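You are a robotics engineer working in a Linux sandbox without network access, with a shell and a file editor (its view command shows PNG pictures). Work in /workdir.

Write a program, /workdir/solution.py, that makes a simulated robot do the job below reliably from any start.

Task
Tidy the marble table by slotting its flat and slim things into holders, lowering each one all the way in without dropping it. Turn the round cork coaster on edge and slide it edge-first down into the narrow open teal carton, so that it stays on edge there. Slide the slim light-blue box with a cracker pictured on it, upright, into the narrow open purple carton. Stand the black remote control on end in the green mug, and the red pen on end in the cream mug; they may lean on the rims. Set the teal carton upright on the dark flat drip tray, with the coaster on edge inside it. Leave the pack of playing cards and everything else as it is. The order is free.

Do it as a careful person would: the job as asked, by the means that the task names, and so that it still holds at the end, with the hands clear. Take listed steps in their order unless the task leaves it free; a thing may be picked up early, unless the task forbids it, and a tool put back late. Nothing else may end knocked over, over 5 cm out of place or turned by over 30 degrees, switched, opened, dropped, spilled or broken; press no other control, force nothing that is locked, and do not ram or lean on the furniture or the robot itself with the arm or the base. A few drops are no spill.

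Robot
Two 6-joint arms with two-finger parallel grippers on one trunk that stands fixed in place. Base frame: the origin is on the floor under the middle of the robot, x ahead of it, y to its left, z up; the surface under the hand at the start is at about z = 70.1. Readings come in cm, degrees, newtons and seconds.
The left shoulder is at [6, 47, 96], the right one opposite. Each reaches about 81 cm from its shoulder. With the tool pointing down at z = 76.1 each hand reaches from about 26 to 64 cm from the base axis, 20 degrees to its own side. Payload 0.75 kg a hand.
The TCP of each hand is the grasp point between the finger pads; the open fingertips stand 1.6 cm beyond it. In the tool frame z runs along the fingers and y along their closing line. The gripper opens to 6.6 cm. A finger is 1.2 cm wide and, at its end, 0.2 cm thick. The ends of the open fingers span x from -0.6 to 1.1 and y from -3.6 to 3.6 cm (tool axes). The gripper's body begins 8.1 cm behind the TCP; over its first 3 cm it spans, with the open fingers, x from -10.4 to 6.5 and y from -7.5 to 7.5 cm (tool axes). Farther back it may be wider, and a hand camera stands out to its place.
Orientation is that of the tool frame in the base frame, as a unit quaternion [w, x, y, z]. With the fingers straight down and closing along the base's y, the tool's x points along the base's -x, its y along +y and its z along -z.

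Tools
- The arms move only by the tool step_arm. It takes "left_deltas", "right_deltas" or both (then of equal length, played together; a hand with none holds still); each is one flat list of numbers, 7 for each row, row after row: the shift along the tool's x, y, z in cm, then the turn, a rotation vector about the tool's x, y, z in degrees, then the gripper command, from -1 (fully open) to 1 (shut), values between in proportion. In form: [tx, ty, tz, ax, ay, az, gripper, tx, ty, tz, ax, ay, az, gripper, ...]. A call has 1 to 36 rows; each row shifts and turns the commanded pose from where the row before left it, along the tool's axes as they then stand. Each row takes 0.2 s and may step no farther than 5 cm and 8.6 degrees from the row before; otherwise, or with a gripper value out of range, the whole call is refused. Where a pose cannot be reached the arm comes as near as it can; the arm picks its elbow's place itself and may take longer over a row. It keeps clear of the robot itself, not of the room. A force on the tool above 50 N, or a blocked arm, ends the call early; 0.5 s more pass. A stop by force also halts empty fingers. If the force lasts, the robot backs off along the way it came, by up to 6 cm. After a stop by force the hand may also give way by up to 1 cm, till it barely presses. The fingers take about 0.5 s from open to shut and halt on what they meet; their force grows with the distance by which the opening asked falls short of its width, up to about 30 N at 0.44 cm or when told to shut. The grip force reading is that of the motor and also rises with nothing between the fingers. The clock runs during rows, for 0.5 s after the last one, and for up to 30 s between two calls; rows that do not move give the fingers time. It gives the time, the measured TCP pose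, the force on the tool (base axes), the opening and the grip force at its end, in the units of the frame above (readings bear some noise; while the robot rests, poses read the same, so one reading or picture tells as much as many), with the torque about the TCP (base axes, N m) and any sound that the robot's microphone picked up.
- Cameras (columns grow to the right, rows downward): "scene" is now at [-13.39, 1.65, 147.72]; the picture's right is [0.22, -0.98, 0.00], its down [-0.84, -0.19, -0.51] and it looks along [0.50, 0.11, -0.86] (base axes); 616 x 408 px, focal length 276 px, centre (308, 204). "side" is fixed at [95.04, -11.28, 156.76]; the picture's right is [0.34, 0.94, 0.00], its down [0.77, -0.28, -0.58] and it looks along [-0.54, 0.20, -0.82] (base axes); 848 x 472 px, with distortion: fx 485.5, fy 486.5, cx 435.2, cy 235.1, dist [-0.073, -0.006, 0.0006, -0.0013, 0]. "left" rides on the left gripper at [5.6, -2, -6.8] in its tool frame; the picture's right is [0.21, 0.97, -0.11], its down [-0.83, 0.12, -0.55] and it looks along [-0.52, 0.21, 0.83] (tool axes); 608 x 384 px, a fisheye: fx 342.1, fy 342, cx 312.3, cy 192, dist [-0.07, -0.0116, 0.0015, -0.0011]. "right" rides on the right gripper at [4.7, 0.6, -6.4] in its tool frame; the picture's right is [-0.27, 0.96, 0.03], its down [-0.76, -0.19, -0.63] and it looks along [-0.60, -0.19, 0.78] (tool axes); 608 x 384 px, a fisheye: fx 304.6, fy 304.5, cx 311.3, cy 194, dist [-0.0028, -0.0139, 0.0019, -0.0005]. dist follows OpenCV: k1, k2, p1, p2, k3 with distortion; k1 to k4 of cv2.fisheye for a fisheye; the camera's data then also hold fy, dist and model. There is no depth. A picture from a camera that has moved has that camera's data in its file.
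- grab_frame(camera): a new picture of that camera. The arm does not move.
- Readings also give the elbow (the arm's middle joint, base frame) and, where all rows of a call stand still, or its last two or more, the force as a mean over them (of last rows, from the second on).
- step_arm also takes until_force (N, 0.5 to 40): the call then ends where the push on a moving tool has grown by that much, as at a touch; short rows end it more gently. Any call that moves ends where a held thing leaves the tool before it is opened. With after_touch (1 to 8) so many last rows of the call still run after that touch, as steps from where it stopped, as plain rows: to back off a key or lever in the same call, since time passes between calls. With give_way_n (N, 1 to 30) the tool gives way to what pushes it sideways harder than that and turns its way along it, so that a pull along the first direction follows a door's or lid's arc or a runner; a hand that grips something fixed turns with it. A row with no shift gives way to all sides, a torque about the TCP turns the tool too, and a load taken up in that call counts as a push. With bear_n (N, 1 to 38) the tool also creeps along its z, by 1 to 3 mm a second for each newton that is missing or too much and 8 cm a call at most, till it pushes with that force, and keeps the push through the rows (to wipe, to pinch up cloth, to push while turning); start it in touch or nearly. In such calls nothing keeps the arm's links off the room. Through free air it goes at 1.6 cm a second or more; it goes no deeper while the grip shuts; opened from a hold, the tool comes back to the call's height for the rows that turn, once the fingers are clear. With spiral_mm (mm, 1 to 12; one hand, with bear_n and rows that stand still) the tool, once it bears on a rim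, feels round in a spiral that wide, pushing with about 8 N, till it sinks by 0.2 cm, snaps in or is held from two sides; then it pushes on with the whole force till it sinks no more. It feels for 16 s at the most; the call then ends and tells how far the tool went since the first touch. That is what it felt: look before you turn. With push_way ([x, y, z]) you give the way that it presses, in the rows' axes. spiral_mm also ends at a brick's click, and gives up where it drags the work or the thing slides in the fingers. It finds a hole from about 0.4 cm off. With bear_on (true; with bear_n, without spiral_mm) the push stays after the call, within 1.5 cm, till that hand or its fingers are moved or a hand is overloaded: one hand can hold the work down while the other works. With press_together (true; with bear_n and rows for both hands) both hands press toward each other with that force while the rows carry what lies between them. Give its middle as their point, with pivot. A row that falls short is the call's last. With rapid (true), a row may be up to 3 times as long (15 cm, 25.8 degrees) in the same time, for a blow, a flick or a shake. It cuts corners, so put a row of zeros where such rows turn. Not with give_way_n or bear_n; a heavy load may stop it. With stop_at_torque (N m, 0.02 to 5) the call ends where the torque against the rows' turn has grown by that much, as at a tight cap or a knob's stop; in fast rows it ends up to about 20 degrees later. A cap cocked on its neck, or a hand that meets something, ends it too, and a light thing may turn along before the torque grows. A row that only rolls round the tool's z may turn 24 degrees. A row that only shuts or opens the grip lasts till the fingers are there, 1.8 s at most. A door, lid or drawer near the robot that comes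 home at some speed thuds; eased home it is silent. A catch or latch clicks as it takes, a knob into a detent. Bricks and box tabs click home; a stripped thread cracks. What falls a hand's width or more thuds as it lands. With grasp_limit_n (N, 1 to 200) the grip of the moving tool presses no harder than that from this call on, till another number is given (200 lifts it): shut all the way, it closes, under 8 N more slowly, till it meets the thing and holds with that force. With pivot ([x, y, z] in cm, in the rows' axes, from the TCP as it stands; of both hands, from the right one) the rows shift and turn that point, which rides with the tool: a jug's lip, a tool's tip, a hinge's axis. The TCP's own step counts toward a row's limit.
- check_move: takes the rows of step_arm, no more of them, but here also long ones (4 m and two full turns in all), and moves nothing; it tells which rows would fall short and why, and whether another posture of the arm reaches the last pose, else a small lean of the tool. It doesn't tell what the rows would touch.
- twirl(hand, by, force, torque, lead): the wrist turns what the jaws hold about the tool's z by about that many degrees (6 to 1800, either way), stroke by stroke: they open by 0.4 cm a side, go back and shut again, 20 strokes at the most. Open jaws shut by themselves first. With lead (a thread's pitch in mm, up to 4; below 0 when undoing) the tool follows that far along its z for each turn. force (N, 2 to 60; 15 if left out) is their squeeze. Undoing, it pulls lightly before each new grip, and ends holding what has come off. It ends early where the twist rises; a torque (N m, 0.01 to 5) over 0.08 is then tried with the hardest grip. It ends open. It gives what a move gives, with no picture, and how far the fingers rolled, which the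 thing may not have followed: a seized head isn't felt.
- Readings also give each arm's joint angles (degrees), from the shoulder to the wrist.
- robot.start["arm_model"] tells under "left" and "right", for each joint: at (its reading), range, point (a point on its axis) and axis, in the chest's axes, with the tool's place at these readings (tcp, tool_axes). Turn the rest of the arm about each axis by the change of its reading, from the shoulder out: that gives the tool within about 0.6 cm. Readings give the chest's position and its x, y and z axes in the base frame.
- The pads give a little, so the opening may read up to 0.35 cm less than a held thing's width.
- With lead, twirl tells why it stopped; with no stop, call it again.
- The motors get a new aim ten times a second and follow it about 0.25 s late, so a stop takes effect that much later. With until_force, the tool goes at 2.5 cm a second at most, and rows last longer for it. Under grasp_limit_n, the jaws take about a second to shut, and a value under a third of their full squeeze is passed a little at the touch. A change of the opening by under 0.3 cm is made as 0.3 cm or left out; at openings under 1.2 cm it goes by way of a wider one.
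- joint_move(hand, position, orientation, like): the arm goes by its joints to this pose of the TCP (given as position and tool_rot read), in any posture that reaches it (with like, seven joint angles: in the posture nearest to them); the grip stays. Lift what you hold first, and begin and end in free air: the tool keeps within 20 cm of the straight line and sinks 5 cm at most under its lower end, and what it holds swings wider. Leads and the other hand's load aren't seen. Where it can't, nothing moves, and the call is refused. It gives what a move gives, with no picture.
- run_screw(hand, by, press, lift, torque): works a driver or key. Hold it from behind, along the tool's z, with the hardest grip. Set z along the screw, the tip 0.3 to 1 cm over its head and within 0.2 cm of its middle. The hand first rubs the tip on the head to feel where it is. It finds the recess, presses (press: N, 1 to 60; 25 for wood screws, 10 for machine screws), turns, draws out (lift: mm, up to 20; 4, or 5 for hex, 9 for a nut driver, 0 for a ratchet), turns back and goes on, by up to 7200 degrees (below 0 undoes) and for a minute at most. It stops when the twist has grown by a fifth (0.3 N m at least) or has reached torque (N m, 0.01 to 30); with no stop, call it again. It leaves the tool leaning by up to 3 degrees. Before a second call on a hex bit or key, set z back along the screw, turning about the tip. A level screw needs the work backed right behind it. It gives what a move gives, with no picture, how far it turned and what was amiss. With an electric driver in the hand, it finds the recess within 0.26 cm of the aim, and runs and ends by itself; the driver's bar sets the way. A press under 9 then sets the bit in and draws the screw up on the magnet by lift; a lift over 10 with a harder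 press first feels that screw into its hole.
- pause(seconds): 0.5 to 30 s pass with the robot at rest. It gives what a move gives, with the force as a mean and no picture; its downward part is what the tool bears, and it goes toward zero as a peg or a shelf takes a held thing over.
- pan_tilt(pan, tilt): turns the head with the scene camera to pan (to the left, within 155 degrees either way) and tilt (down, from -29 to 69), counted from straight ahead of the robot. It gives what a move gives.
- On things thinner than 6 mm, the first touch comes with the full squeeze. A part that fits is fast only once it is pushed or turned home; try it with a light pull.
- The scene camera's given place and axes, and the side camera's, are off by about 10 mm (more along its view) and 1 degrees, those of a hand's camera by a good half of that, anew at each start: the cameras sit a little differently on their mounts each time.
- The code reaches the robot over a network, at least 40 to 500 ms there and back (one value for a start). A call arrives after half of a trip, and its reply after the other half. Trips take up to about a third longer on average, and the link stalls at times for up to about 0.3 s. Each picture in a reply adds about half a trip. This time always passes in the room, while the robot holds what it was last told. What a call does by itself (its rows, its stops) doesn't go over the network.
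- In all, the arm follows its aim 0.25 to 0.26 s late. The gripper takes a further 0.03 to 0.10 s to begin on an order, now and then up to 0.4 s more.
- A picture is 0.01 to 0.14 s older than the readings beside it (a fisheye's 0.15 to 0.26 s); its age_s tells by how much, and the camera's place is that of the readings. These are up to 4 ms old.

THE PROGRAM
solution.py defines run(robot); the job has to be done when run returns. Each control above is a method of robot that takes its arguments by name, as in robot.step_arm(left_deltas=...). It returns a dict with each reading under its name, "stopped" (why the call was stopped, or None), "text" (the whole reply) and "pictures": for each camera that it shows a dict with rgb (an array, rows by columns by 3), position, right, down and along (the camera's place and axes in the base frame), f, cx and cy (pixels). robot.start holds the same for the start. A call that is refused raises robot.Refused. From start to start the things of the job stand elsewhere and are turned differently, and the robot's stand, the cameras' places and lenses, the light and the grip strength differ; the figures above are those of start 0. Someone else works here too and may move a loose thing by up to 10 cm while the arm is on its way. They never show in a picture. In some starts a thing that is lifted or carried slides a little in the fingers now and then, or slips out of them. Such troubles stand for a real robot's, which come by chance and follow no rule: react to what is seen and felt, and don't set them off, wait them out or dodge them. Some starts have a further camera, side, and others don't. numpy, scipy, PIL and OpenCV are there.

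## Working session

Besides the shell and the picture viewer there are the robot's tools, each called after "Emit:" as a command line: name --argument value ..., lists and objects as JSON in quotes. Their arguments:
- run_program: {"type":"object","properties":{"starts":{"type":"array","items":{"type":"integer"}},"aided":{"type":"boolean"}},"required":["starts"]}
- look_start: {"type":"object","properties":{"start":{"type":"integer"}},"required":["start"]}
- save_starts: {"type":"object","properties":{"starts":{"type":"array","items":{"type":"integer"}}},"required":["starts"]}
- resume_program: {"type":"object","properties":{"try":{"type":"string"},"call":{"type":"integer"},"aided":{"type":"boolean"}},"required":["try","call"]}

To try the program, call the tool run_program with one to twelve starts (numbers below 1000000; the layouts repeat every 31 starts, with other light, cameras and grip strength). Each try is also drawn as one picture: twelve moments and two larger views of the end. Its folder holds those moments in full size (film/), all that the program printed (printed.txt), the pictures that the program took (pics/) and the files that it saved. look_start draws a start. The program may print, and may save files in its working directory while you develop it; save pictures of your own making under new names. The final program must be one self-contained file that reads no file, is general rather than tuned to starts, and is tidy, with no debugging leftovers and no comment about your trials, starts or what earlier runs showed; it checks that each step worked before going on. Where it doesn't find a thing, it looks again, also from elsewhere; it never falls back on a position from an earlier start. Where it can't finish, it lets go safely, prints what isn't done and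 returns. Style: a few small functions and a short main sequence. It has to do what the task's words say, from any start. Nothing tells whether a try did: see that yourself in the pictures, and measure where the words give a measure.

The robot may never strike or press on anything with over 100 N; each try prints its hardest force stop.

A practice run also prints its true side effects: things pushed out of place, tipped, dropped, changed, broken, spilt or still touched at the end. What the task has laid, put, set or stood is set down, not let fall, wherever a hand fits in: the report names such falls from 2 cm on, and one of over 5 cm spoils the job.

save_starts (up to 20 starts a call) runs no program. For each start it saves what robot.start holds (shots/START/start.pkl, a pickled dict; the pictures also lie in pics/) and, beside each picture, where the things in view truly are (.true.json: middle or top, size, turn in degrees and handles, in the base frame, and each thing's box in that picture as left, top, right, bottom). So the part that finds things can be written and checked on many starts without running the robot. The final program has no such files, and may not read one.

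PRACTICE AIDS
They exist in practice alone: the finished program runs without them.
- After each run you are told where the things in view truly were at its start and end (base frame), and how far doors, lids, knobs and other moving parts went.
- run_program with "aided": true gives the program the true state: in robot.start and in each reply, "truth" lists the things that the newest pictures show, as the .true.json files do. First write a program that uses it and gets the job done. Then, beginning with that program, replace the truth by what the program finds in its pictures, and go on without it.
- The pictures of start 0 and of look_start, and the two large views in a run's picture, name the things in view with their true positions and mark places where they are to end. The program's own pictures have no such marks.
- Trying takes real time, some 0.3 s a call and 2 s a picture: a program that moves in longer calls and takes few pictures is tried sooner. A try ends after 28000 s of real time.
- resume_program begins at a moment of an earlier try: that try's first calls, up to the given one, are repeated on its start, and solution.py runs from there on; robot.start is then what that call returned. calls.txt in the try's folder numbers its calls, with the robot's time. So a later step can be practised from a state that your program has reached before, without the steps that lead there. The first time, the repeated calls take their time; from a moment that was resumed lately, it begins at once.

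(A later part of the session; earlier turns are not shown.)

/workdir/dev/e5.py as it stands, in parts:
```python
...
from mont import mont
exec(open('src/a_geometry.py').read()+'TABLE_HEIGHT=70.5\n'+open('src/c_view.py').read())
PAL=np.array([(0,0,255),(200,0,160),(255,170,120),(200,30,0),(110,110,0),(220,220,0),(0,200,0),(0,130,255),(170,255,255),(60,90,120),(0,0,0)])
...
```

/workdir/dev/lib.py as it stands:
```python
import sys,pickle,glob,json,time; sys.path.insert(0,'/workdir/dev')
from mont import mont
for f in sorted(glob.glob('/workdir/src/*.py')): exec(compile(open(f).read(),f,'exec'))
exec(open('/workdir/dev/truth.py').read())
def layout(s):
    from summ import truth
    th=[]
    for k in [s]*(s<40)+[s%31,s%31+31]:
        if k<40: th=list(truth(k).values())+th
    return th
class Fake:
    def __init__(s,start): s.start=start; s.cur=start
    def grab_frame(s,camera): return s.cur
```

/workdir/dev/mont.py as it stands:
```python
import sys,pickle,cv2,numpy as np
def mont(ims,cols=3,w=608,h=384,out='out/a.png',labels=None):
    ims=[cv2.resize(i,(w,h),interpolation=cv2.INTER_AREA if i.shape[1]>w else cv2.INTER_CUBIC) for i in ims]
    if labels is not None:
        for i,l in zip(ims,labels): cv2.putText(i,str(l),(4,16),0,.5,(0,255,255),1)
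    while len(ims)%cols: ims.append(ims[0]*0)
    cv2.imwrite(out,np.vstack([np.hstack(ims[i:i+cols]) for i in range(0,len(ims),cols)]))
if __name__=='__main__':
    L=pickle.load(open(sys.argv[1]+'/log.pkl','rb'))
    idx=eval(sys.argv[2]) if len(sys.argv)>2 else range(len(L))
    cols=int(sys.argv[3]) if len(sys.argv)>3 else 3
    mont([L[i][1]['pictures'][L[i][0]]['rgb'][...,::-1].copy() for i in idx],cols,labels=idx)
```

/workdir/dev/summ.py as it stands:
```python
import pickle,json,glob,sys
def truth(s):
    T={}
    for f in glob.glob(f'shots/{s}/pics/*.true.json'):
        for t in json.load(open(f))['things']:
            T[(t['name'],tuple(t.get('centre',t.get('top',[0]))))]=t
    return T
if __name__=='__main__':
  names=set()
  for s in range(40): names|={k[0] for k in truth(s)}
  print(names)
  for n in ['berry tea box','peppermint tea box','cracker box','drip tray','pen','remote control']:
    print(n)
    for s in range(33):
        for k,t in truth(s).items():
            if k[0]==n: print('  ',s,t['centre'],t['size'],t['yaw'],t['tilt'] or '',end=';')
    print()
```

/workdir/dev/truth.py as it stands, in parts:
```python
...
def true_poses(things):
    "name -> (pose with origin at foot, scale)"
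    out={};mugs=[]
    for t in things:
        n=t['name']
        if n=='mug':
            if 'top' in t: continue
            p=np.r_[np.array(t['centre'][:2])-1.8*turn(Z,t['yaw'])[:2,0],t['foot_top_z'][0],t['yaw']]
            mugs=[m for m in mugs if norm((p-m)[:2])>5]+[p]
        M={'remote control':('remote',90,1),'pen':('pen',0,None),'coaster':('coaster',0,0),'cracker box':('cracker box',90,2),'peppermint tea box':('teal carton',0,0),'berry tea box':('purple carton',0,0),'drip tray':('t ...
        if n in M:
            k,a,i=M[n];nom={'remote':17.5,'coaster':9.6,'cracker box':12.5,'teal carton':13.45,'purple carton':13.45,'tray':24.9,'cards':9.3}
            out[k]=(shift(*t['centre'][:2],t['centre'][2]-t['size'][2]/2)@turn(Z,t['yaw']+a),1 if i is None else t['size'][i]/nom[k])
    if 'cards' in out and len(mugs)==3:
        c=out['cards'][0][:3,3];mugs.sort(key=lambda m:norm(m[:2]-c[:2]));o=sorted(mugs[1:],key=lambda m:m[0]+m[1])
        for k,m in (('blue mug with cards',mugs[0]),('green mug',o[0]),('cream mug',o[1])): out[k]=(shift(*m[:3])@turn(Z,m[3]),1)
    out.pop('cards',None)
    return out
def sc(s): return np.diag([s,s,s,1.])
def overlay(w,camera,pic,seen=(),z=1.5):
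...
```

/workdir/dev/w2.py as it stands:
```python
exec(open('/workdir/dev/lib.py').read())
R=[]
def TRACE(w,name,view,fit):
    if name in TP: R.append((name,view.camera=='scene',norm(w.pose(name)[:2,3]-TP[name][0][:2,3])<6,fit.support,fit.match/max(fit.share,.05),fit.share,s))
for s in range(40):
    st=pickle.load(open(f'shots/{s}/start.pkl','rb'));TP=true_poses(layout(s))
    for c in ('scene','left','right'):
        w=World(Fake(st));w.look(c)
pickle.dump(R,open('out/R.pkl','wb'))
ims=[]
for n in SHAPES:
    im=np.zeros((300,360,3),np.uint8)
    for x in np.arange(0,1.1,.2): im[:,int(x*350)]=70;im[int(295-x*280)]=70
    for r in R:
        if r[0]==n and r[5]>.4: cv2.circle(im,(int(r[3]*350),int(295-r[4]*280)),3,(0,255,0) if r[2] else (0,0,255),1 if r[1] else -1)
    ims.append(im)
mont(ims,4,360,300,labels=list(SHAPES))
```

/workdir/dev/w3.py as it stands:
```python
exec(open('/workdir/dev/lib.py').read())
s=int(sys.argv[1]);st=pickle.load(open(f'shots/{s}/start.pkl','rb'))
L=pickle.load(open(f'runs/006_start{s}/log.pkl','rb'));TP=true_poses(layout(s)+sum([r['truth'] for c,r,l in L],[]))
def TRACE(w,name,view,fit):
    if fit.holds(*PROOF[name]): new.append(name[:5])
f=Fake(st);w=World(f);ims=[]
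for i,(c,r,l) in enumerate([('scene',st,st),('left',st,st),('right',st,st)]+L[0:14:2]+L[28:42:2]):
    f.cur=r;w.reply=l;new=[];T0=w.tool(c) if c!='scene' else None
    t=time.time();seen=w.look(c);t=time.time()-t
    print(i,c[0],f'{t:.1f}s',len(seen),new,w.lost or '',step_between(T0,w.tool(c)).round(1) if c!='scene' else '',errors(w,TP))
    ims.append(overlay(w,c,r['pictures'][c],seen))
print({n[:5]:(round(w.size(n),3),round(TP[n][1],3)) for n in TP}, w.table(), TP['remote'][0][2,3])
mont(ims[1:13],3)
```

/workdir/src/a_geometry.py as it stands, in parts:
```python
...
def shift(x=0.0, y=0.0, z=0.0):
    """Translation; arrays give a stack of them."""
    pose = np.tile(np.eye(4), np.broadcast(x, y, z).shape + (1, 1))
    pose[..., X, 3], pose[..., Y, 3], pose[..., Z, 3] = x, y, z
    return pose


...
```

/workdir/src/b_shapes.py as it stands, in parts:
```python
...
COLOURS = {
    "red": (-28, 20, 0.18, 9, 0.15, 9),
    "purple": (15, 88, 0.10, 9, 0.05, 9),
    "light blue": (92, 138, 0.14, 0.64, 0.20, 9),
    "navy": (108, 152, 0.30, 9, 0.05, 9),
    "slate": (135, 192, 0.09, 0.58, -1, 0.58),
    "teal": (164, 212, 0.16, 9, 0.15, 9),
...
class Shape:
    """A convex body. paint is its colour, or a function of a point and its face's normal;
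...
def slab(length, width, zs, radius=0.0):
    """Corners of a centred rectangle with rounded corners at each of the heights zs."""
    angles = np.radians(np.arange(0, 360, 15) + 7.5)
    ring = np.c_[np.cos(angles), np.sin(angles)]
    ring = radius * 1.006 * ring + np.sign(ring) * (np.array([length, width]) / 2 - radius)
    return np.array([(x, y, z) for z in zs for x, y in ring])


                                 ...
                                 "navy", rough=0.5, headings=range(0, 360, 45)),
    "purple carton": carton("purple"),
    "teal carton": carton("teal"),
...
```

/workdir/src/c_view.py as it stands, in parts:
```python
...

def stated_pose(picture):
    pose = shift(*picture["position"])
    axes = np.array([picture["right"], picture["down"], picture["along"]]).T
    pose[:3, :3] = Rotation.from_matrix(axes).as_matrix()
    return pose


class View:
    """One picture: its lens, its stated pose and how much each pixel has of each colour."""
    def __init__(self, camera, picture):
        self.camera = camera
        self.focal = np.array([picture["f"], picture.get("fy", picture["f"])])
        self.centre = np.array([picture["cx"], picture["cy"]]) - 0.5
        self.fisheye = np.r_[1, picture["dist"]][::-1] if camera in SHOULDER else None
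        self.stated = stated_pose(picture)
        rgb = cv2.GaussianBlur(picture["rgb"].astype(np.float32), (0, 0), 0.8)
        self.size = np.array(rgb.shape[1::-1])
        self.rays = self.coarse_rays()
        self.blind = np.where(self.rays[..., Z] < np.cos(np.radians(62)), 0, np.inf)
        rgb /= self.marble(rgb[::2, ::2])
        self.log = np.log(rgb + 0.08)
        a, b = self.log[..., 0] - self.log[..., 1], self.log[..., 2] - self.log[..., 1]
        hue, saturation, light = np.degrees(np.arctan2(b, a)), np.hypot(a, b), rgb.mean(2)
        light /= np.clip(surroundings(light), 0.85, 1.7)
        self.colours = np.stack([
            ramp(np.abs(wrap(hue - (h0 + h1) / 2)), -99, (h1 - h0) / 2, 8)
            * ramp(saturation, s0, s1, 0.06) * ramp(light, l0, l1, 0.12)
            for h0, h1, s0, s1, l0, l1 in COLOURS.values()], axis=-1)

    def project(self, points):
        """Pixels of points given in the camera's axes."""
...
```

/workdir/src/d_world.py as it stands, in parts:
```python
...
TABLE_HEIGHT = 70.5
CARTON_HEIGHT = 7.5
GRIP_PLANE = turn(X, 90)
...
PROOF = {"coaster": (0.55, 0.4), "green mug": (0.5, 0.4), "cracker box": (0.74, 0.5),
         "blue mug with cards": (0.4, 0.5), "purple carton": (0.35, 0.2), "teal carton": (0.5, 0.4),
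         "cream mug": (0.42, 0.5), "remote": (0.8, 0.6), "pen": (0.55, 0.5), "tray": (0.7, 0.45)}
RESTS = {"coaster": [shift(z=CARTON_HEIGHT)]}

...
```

View /workdir/out/a.png

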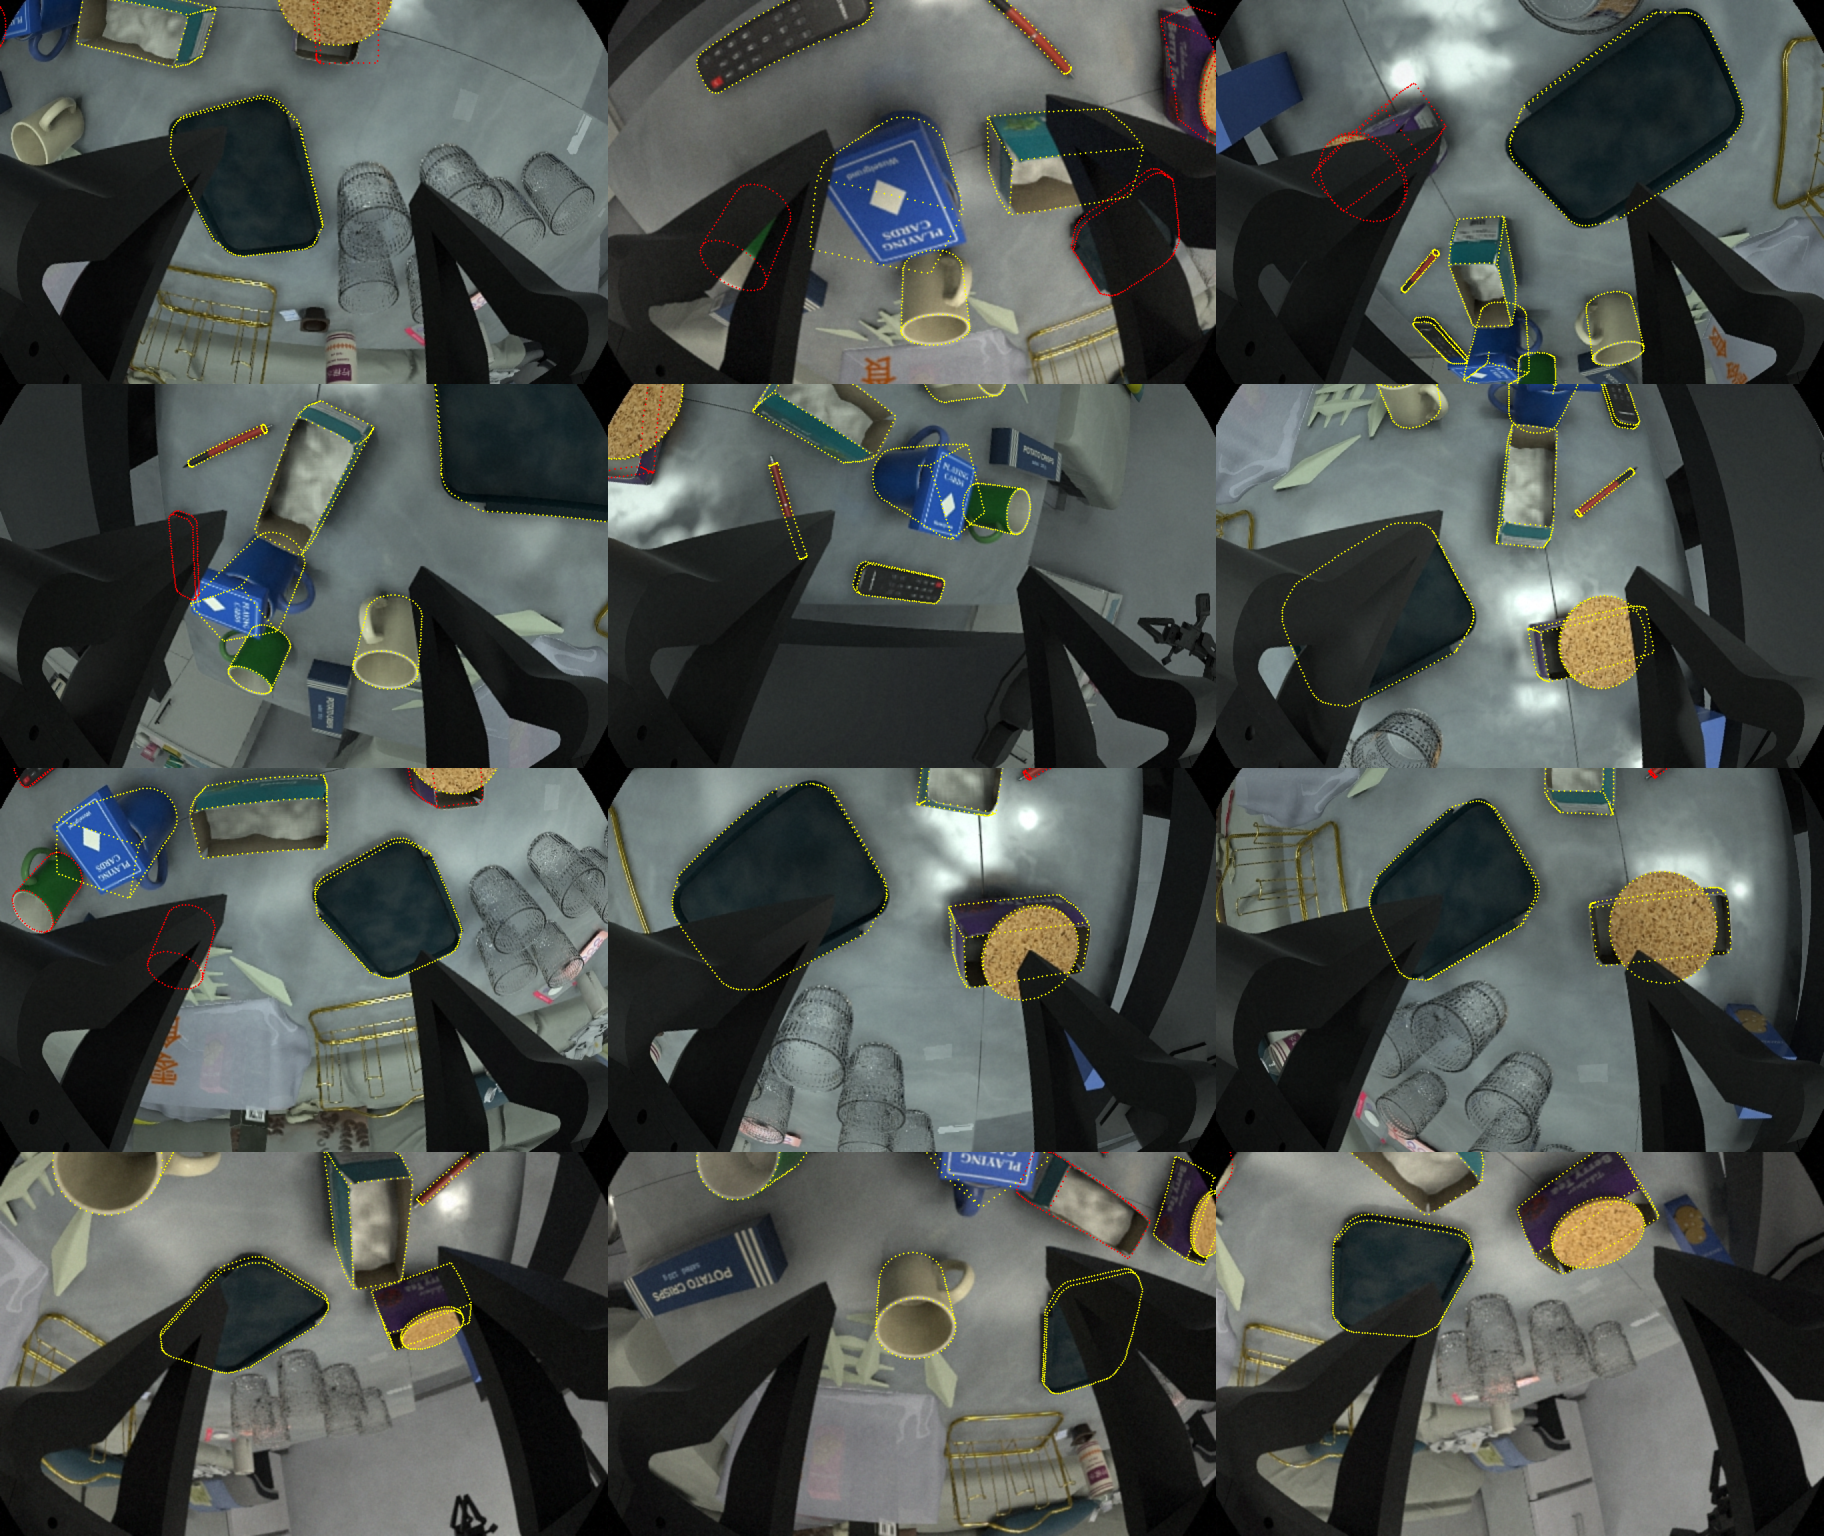

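```bash
cd /workdir && python3 - <<'E'
p='src/b_shapes.py'; s=open(p).read()
a=s.index('    "blue mug with cards"');b=s.index('    "purple carton": c')
s=s[:a]+'''    "cards": Shape(slab(9.3, 6.6, [0, 1.85]), "navy", rough=0.12),
'''+s[b:]
open(p,'w').write(s)
p='src/d_world.py'; s=open(p).read()
s=s.replace('"blue mug with cards": (0.4, 0.5)','"cards": (0.4, 0.6)').replace('''[shift(z=CARTON_HEIGHT)]}''','''[shift(z=CARTON_HEIGHT)], "cards": [shift(z=MUG_HEIGHT)]}''').replace("CARTON_HEIGHT = 7.5","CARTON_HEIGHT, MUG_HEIGHT = 7.5, 9.5")
open(p,'w').write(s)
p='dev/truth.py'; s=open(p).read()
s=s.replace("(('blue mug with cards',mugs[0]),('green","(('green").replace("    out.pop('cards',None)\n","").replace("'blue mug with cards'","'cards'")
open(p,'w').write(s)
E
python3 - <<'E'
import sys; sys.path.insert(0,'dev')
from summ import truth
import numpy as np
for s in range(0,40,3):
    T=list(truth(s).values());c=[t for t in T if t['name']=='pack of cards']
    if not c: continue
    c=c[0];m=min([t for t in T if t['name']=='mug' and 'centre' in t],key=lambda t:np.linalg.norm(np.subtract(t['centre'],c['centre'])))
    b=np.array(m['centre'][:2])-1.8*np.array([np.cos(np.radians(m['yaw'])),np.sin(np.radians(m['yaw']))])
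    print(s,c['size'],c['yaw'],c['foot_top_z'],m['yaw'],m['foot_top_z'],(b-c['centre'][:2]).round(1))
E
export OMP_NUM_THREADS=1; sed -i "s/L\[0:14:2\]+L\[28:42:2\]/L[1:14:2]+L[29:42:2]/" dev/w3.py; for s in 22; do python3 dev/w3.py $s | sed 's/np.float64//g' | cut -c1-150; done; python3 dev/w2.py
```

```text
0 [7.1, 9.2, 1.8] -86.0 [79.6, 81.4] 4.0 [70.1, 79.6] [1.5 0.2]
3 [6.2, 9.8, 2.0] -93.0 [79.5, 81.5] -3.0 [70.0, 79.5] [ 1.5 -0.1]
6 [7.1, 8.5, 1.8] -97.0 [80.9, 82.6] -7.0 [71.4, 80.9] [ 1.5 -0.2]
9 [6.8, 9.0, 1.8] -90.0 [79.0, 80.8] 0.0 [69.5, 79.0] [1.5 0. ]
12 [7.1, 9.3, 1.8] -84.0 [79.9, 81.7] 6.0 [70.4, 79.9] [1.5 0.2]
15 [7.1, 9.7, 2.0] -87.0 [79.8, 81.9] 3.0 [70.3, 79.9] [1.4 0.1]
18 [6.2, 9.2, 1.8] -94.0 [80.2, 82.0] -4.0 [70.7, 80.2] [ 1.5 -0.1]
21 [7.1, 9.4, 1.9] -93.0 [79.3, 81.2] -3.0 [69.8, 79.3] [ 1.5 -0.1]
24 [6.7, 9.9, 1.8] -97.0 [80.9, 82.8] -7.0 [71.4, 80.9] [ 1.4 -0.2]
27 [6.3, 8.6, 1.8] -91.0 [79.9, 81.8] -1.0 [70.4, 80.0] [1.5 0. ]
30 [6.4, 9.4, 1.8] -95.0 [79.6, 81.4] -5.0 [70.1, 79.6] [ 1.5 -0.2]
33 [6.2, 9.8, 1.8] -86.0 [79.5, 81.3] 4.0 [70.0, 79.5] [1.5 0.1]
36 [6.4, 9.1, 1.8] -84.0 [80.8, 82.6] 6.0 [71.3, 80.8] [1.5 0.2]
39 [7.0, 9.4, 1.8] -84.0 [80.7, 82.5] 6.0 [71.2, 80.7] [1.4 0.1]
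0 s 1.0s 8 ['coast', 'green', 'crack', 'cards', 'purpl', 'teal ', 'pen', 'tray']   coast 0.1 green 0.4 crack 0.1/-1 cards 0.8/-10 purpl 0.4/1 teal  0.
1 l 0.7s 5 []  [-0.4 -1.1  0.1  0.6  0.2 -1.5] coast 0.1 green 0.2 crack 0.1/-1 cards 0.8/-10 purpl 0.2/1 teal  0.4/-0 cream MISSING remot MISSING pen
2 r 0.6s 6 ['cream']  [-0.   0.1  0.1 -0.7  0.3  2.3] coast 0.1 green 0.2 crack 0.2/-1 cards 1.1/-10 purpl 0.2/1 teal  0.4/-0 cream 0.3 remot MISSING 
3 l 0.7s 6 ['cards', 'remot']  [ 0.3 -0.5  0.   1.4  0.3 -0.8] coast 0.1 green 0.2 crack 0.2/-1 cards 2.8/82!! purpl 0.2/1 teal  0.3/-0 cream 0.3 remo
4 l 0.4s 6 []  [ 0.2 -0.2 -0.1 -0.2 -0.2  0.5] coast 0.2 green 0.2 crack 0.2/-1 cards 2.8/82!! purpl 0.2/1 teal  0.3/-0 cream 0.3 remot 0.4/-1 pen 0.5
5 l 0.3s 7 []  [ 0.   0.4 -0.1 -0.3 -0.3 -0.8] coast 0.2 green 0.1 crack 0.3/-1 cards 2.7/83!! purpl 0.2/1 teal  0.3/-0 cream 0.2 remot 0.3/-0 pen 0.6
6 l 0.4s 6 []  [ 0.1 -0.1  0.1  0.1  0.3  0.6] coast 0.2 green 0.1 crack 0.2/-0 cards 2.7/83!! purpl 0.2/1 teal  0.3/-0 cream 0.2 remot 0.3/-0 pen 0.6
7 l 0.5s 4 []  [-0.1  0.3  0.1 -0.3 -0.4 -0.4] coast 0.2 green 0.2 crack 0.1/-0 cards 2.7/83!! purpl 0.2/1 teal  0.3/0 cream 0.1 remot 0.3/-0 pen 0.3/
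8 l 0.6s 5 []  [ 0.2 -0.2 -0.2  0.1  0.2  0.7] coast 0.2 green 0.2 crack 0.1/-0 cards 2.7/83!! purpl 0.2/1 teal  0.3/-0 cream 0.1 remot 0.3/-0 pen 0.3
9 l 0.4s 6 []  [ 0.2 -0.3  0.2  0.8  0.2 -0.4] coast 0.2 green 0.2 crack 0.1/-0 cards 2.6/85!! purpl 0.2/1 teal  0.3/-0 cream 0.1 remot 0.2/-0 pen 0.2
10 r 0.3s 4 ['cards']  [ 0.  -0.2 -0.1  1.   0.6 -0.9] coast 0.2 green 0.1 crack 0.1/-0 cards 0.4/-0 purpl 0.2/1 teal  0.2/-0 cream 0.2 remot 0.2/-0 p
11 r 0.6s 4 []  [-0.4  0.1 -0.1 -0.4 -0.4  0.7] coast 0.1 green 0.1 crack 0.1/-0 cards 0.3/0 purpl 0.2/1 teal  0.3/-0 cream 0.1 remot 0.2/-0 pen 0.2/1
12 r 0.3s 8 []  [-0.1 -0.1 -0.1 -0.3  0.2  0.1] coast 0.1 green 0.2 crack 0.0/-1 cards 0.2/0 purpl 0.2/1 teal  0.3/-0 cream 0.0 remot 0.1/-0 pen 0.2/1
13 r 0.5s 7 []  [ 0.1  0.4 -0.4 -1.1 -0.4 -0.5] coast 0.1 green 0.1 crack 0.1/-0 cards 0.2/0 purpl 0.1/1 teal  0.2/-0 cream 0.1 remot 0.1/-0 pen 0.2/1
14 r 0.3s 8 []  [-0.1  0.1 -0.1 -0.3 -0.3  0.4] coast 0.1 green 0.1 crack 0.1/-0 cards 0.2/0 purpl 0.1/0 teal  0.2/-0 cream 0.1 remot 0.1/-0 pen 0.3/0
15 r 0.3s 8 []  [ 0.3 -0.2  0.2  0.1  0.8  0.4] coast 0.1 green 0.1 crack 0.1/-0 cards 0.2/0 purpl 0.1/0 teal  0.2/-1 cream 0.1 remot 0.1/-0 pen 0.3/0
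16 r 0.3s 6 []  [-0.2  0.2  0.3 -0.9 -0.1 -0.8] coast 0.1 green 0.1 crack 0.1/-0 cards 0.2/0 purpl 0.1/-0 teal  0.2/-0 cream 0.1 remot 0.1/0 pen 0.3/0
{'remot': ((0.986), 1.0), 'pen': ((0.975), 1), 'coast': ((0.986), 1.0), 'crack': ((0.986), 1.0), 'teal ': ((1.007), 0.996), 'tray': ((0.99), 1.0), 'ca
```

View /workdir/out/a.png

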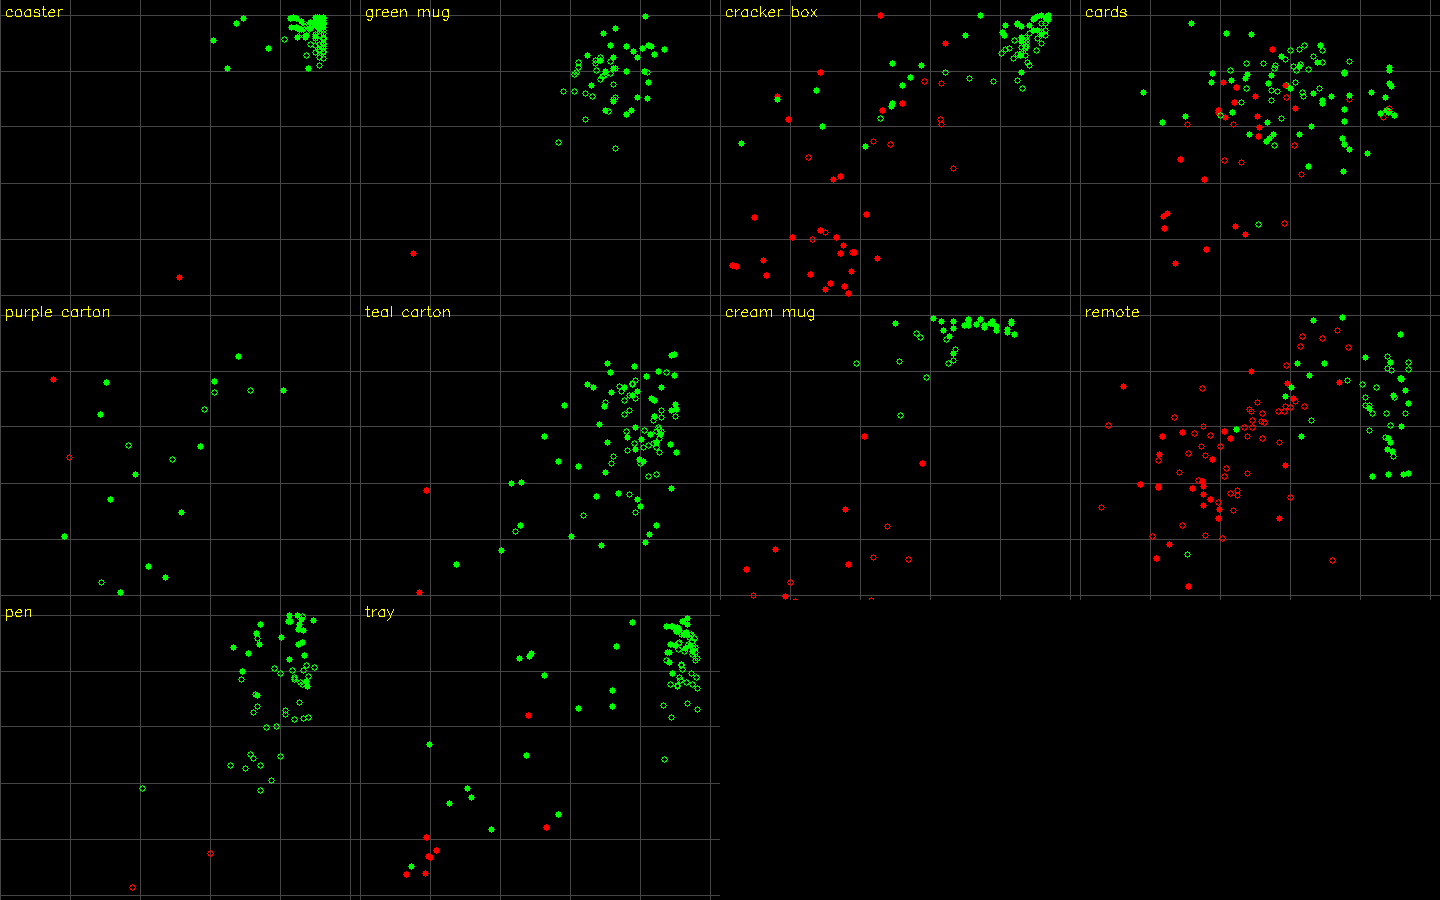

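```bash
cd /workdir && python3 - <<'E'
p='src/b_shapes.py'; s=open(p).read()
s=s.replace('''    "cards": Shape(slab(9.3, 6.6, [0, 1.85]), "navy", rough=0.12),\n''','').replace('''    "navy": (108, 152, 0.30, 9, 0.05, 9),\n''','')
open(p,'w').write(s)
p='src/d_world.py'; s=open(p).read()
s=s.replace('"cards": (0.4, 0.6), ','').replace(''', "cards": [shift(z=MUG_HEIGHT)]''','')
open(p,'w').write(s)
p='src/c_view.py'; s=open(p).read()
s=s.replace('''            for h0, h1, s0, s1, l0, l1 in COLOURS.values()], axis=-1)
''','''            for h0, h1, s0, s1, l0, l1 in COLOURS.values()], axis=-1)
        self.bare = bare_marble(self.log.mean(2), saturation, light)
''')
s=s.replace('''def stated_pose''','''def bare_marble(log, saturation, light):
    """Where the picture is grey, light and smooth; the embossed glasses are not smooth."""
    grain = np.abs(log - cv2.GaussianBlur(log, (0, 0), 2))
    grain = cv2.medianBlur(np.clip(2000 * grain, 0, 255).astype(np.uint8), 11)
    grey = (saturation < 0.09) & (light > 0.42)
    smooth = grain < 5 + 2 * np.percentile(grain[grey] if grey.any() else 0, 30)
    bare = cv2.morphologyEx((grey & smooth).astype(np.uint8), cv2.MORPH_OPEN, np.ones((7, 7)))
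    return cv2.erode(bare, np.ones((3, 3))) > 0


def stated_pose''')
open(p,'w').write(s)
p='dev/truth.py'; s=open(p).read()
s=s.replace("    return out\ndef sc","    out.pop('cards',None)\n    return out\ndef sc")
open(p,'w').write(s)
E
cat > dev/c4.py <<'E'
exec(open('/workdir/dev/lib.py').read())
ims=[]
for s,c in [(0,'left'),(5,'left'),(13,'left'),(22,'left'),(8,'left'),(17,'left'),(25,'left'),(31,'left'),(36,'left'),(2,'scene'),(17,'scene'),(13,'right')]:
    p=pickle.load(open(f'shots/{s}/start.pkl','rb'))['pictures'][c];v=View(c,p);im=p['rgb'][...,::-1].copy();im[v.bare,1]=200;ims.append(im)
mont(ims,3,500,316)
E
python3 dev/c4.py
```

```text
(no output)
```

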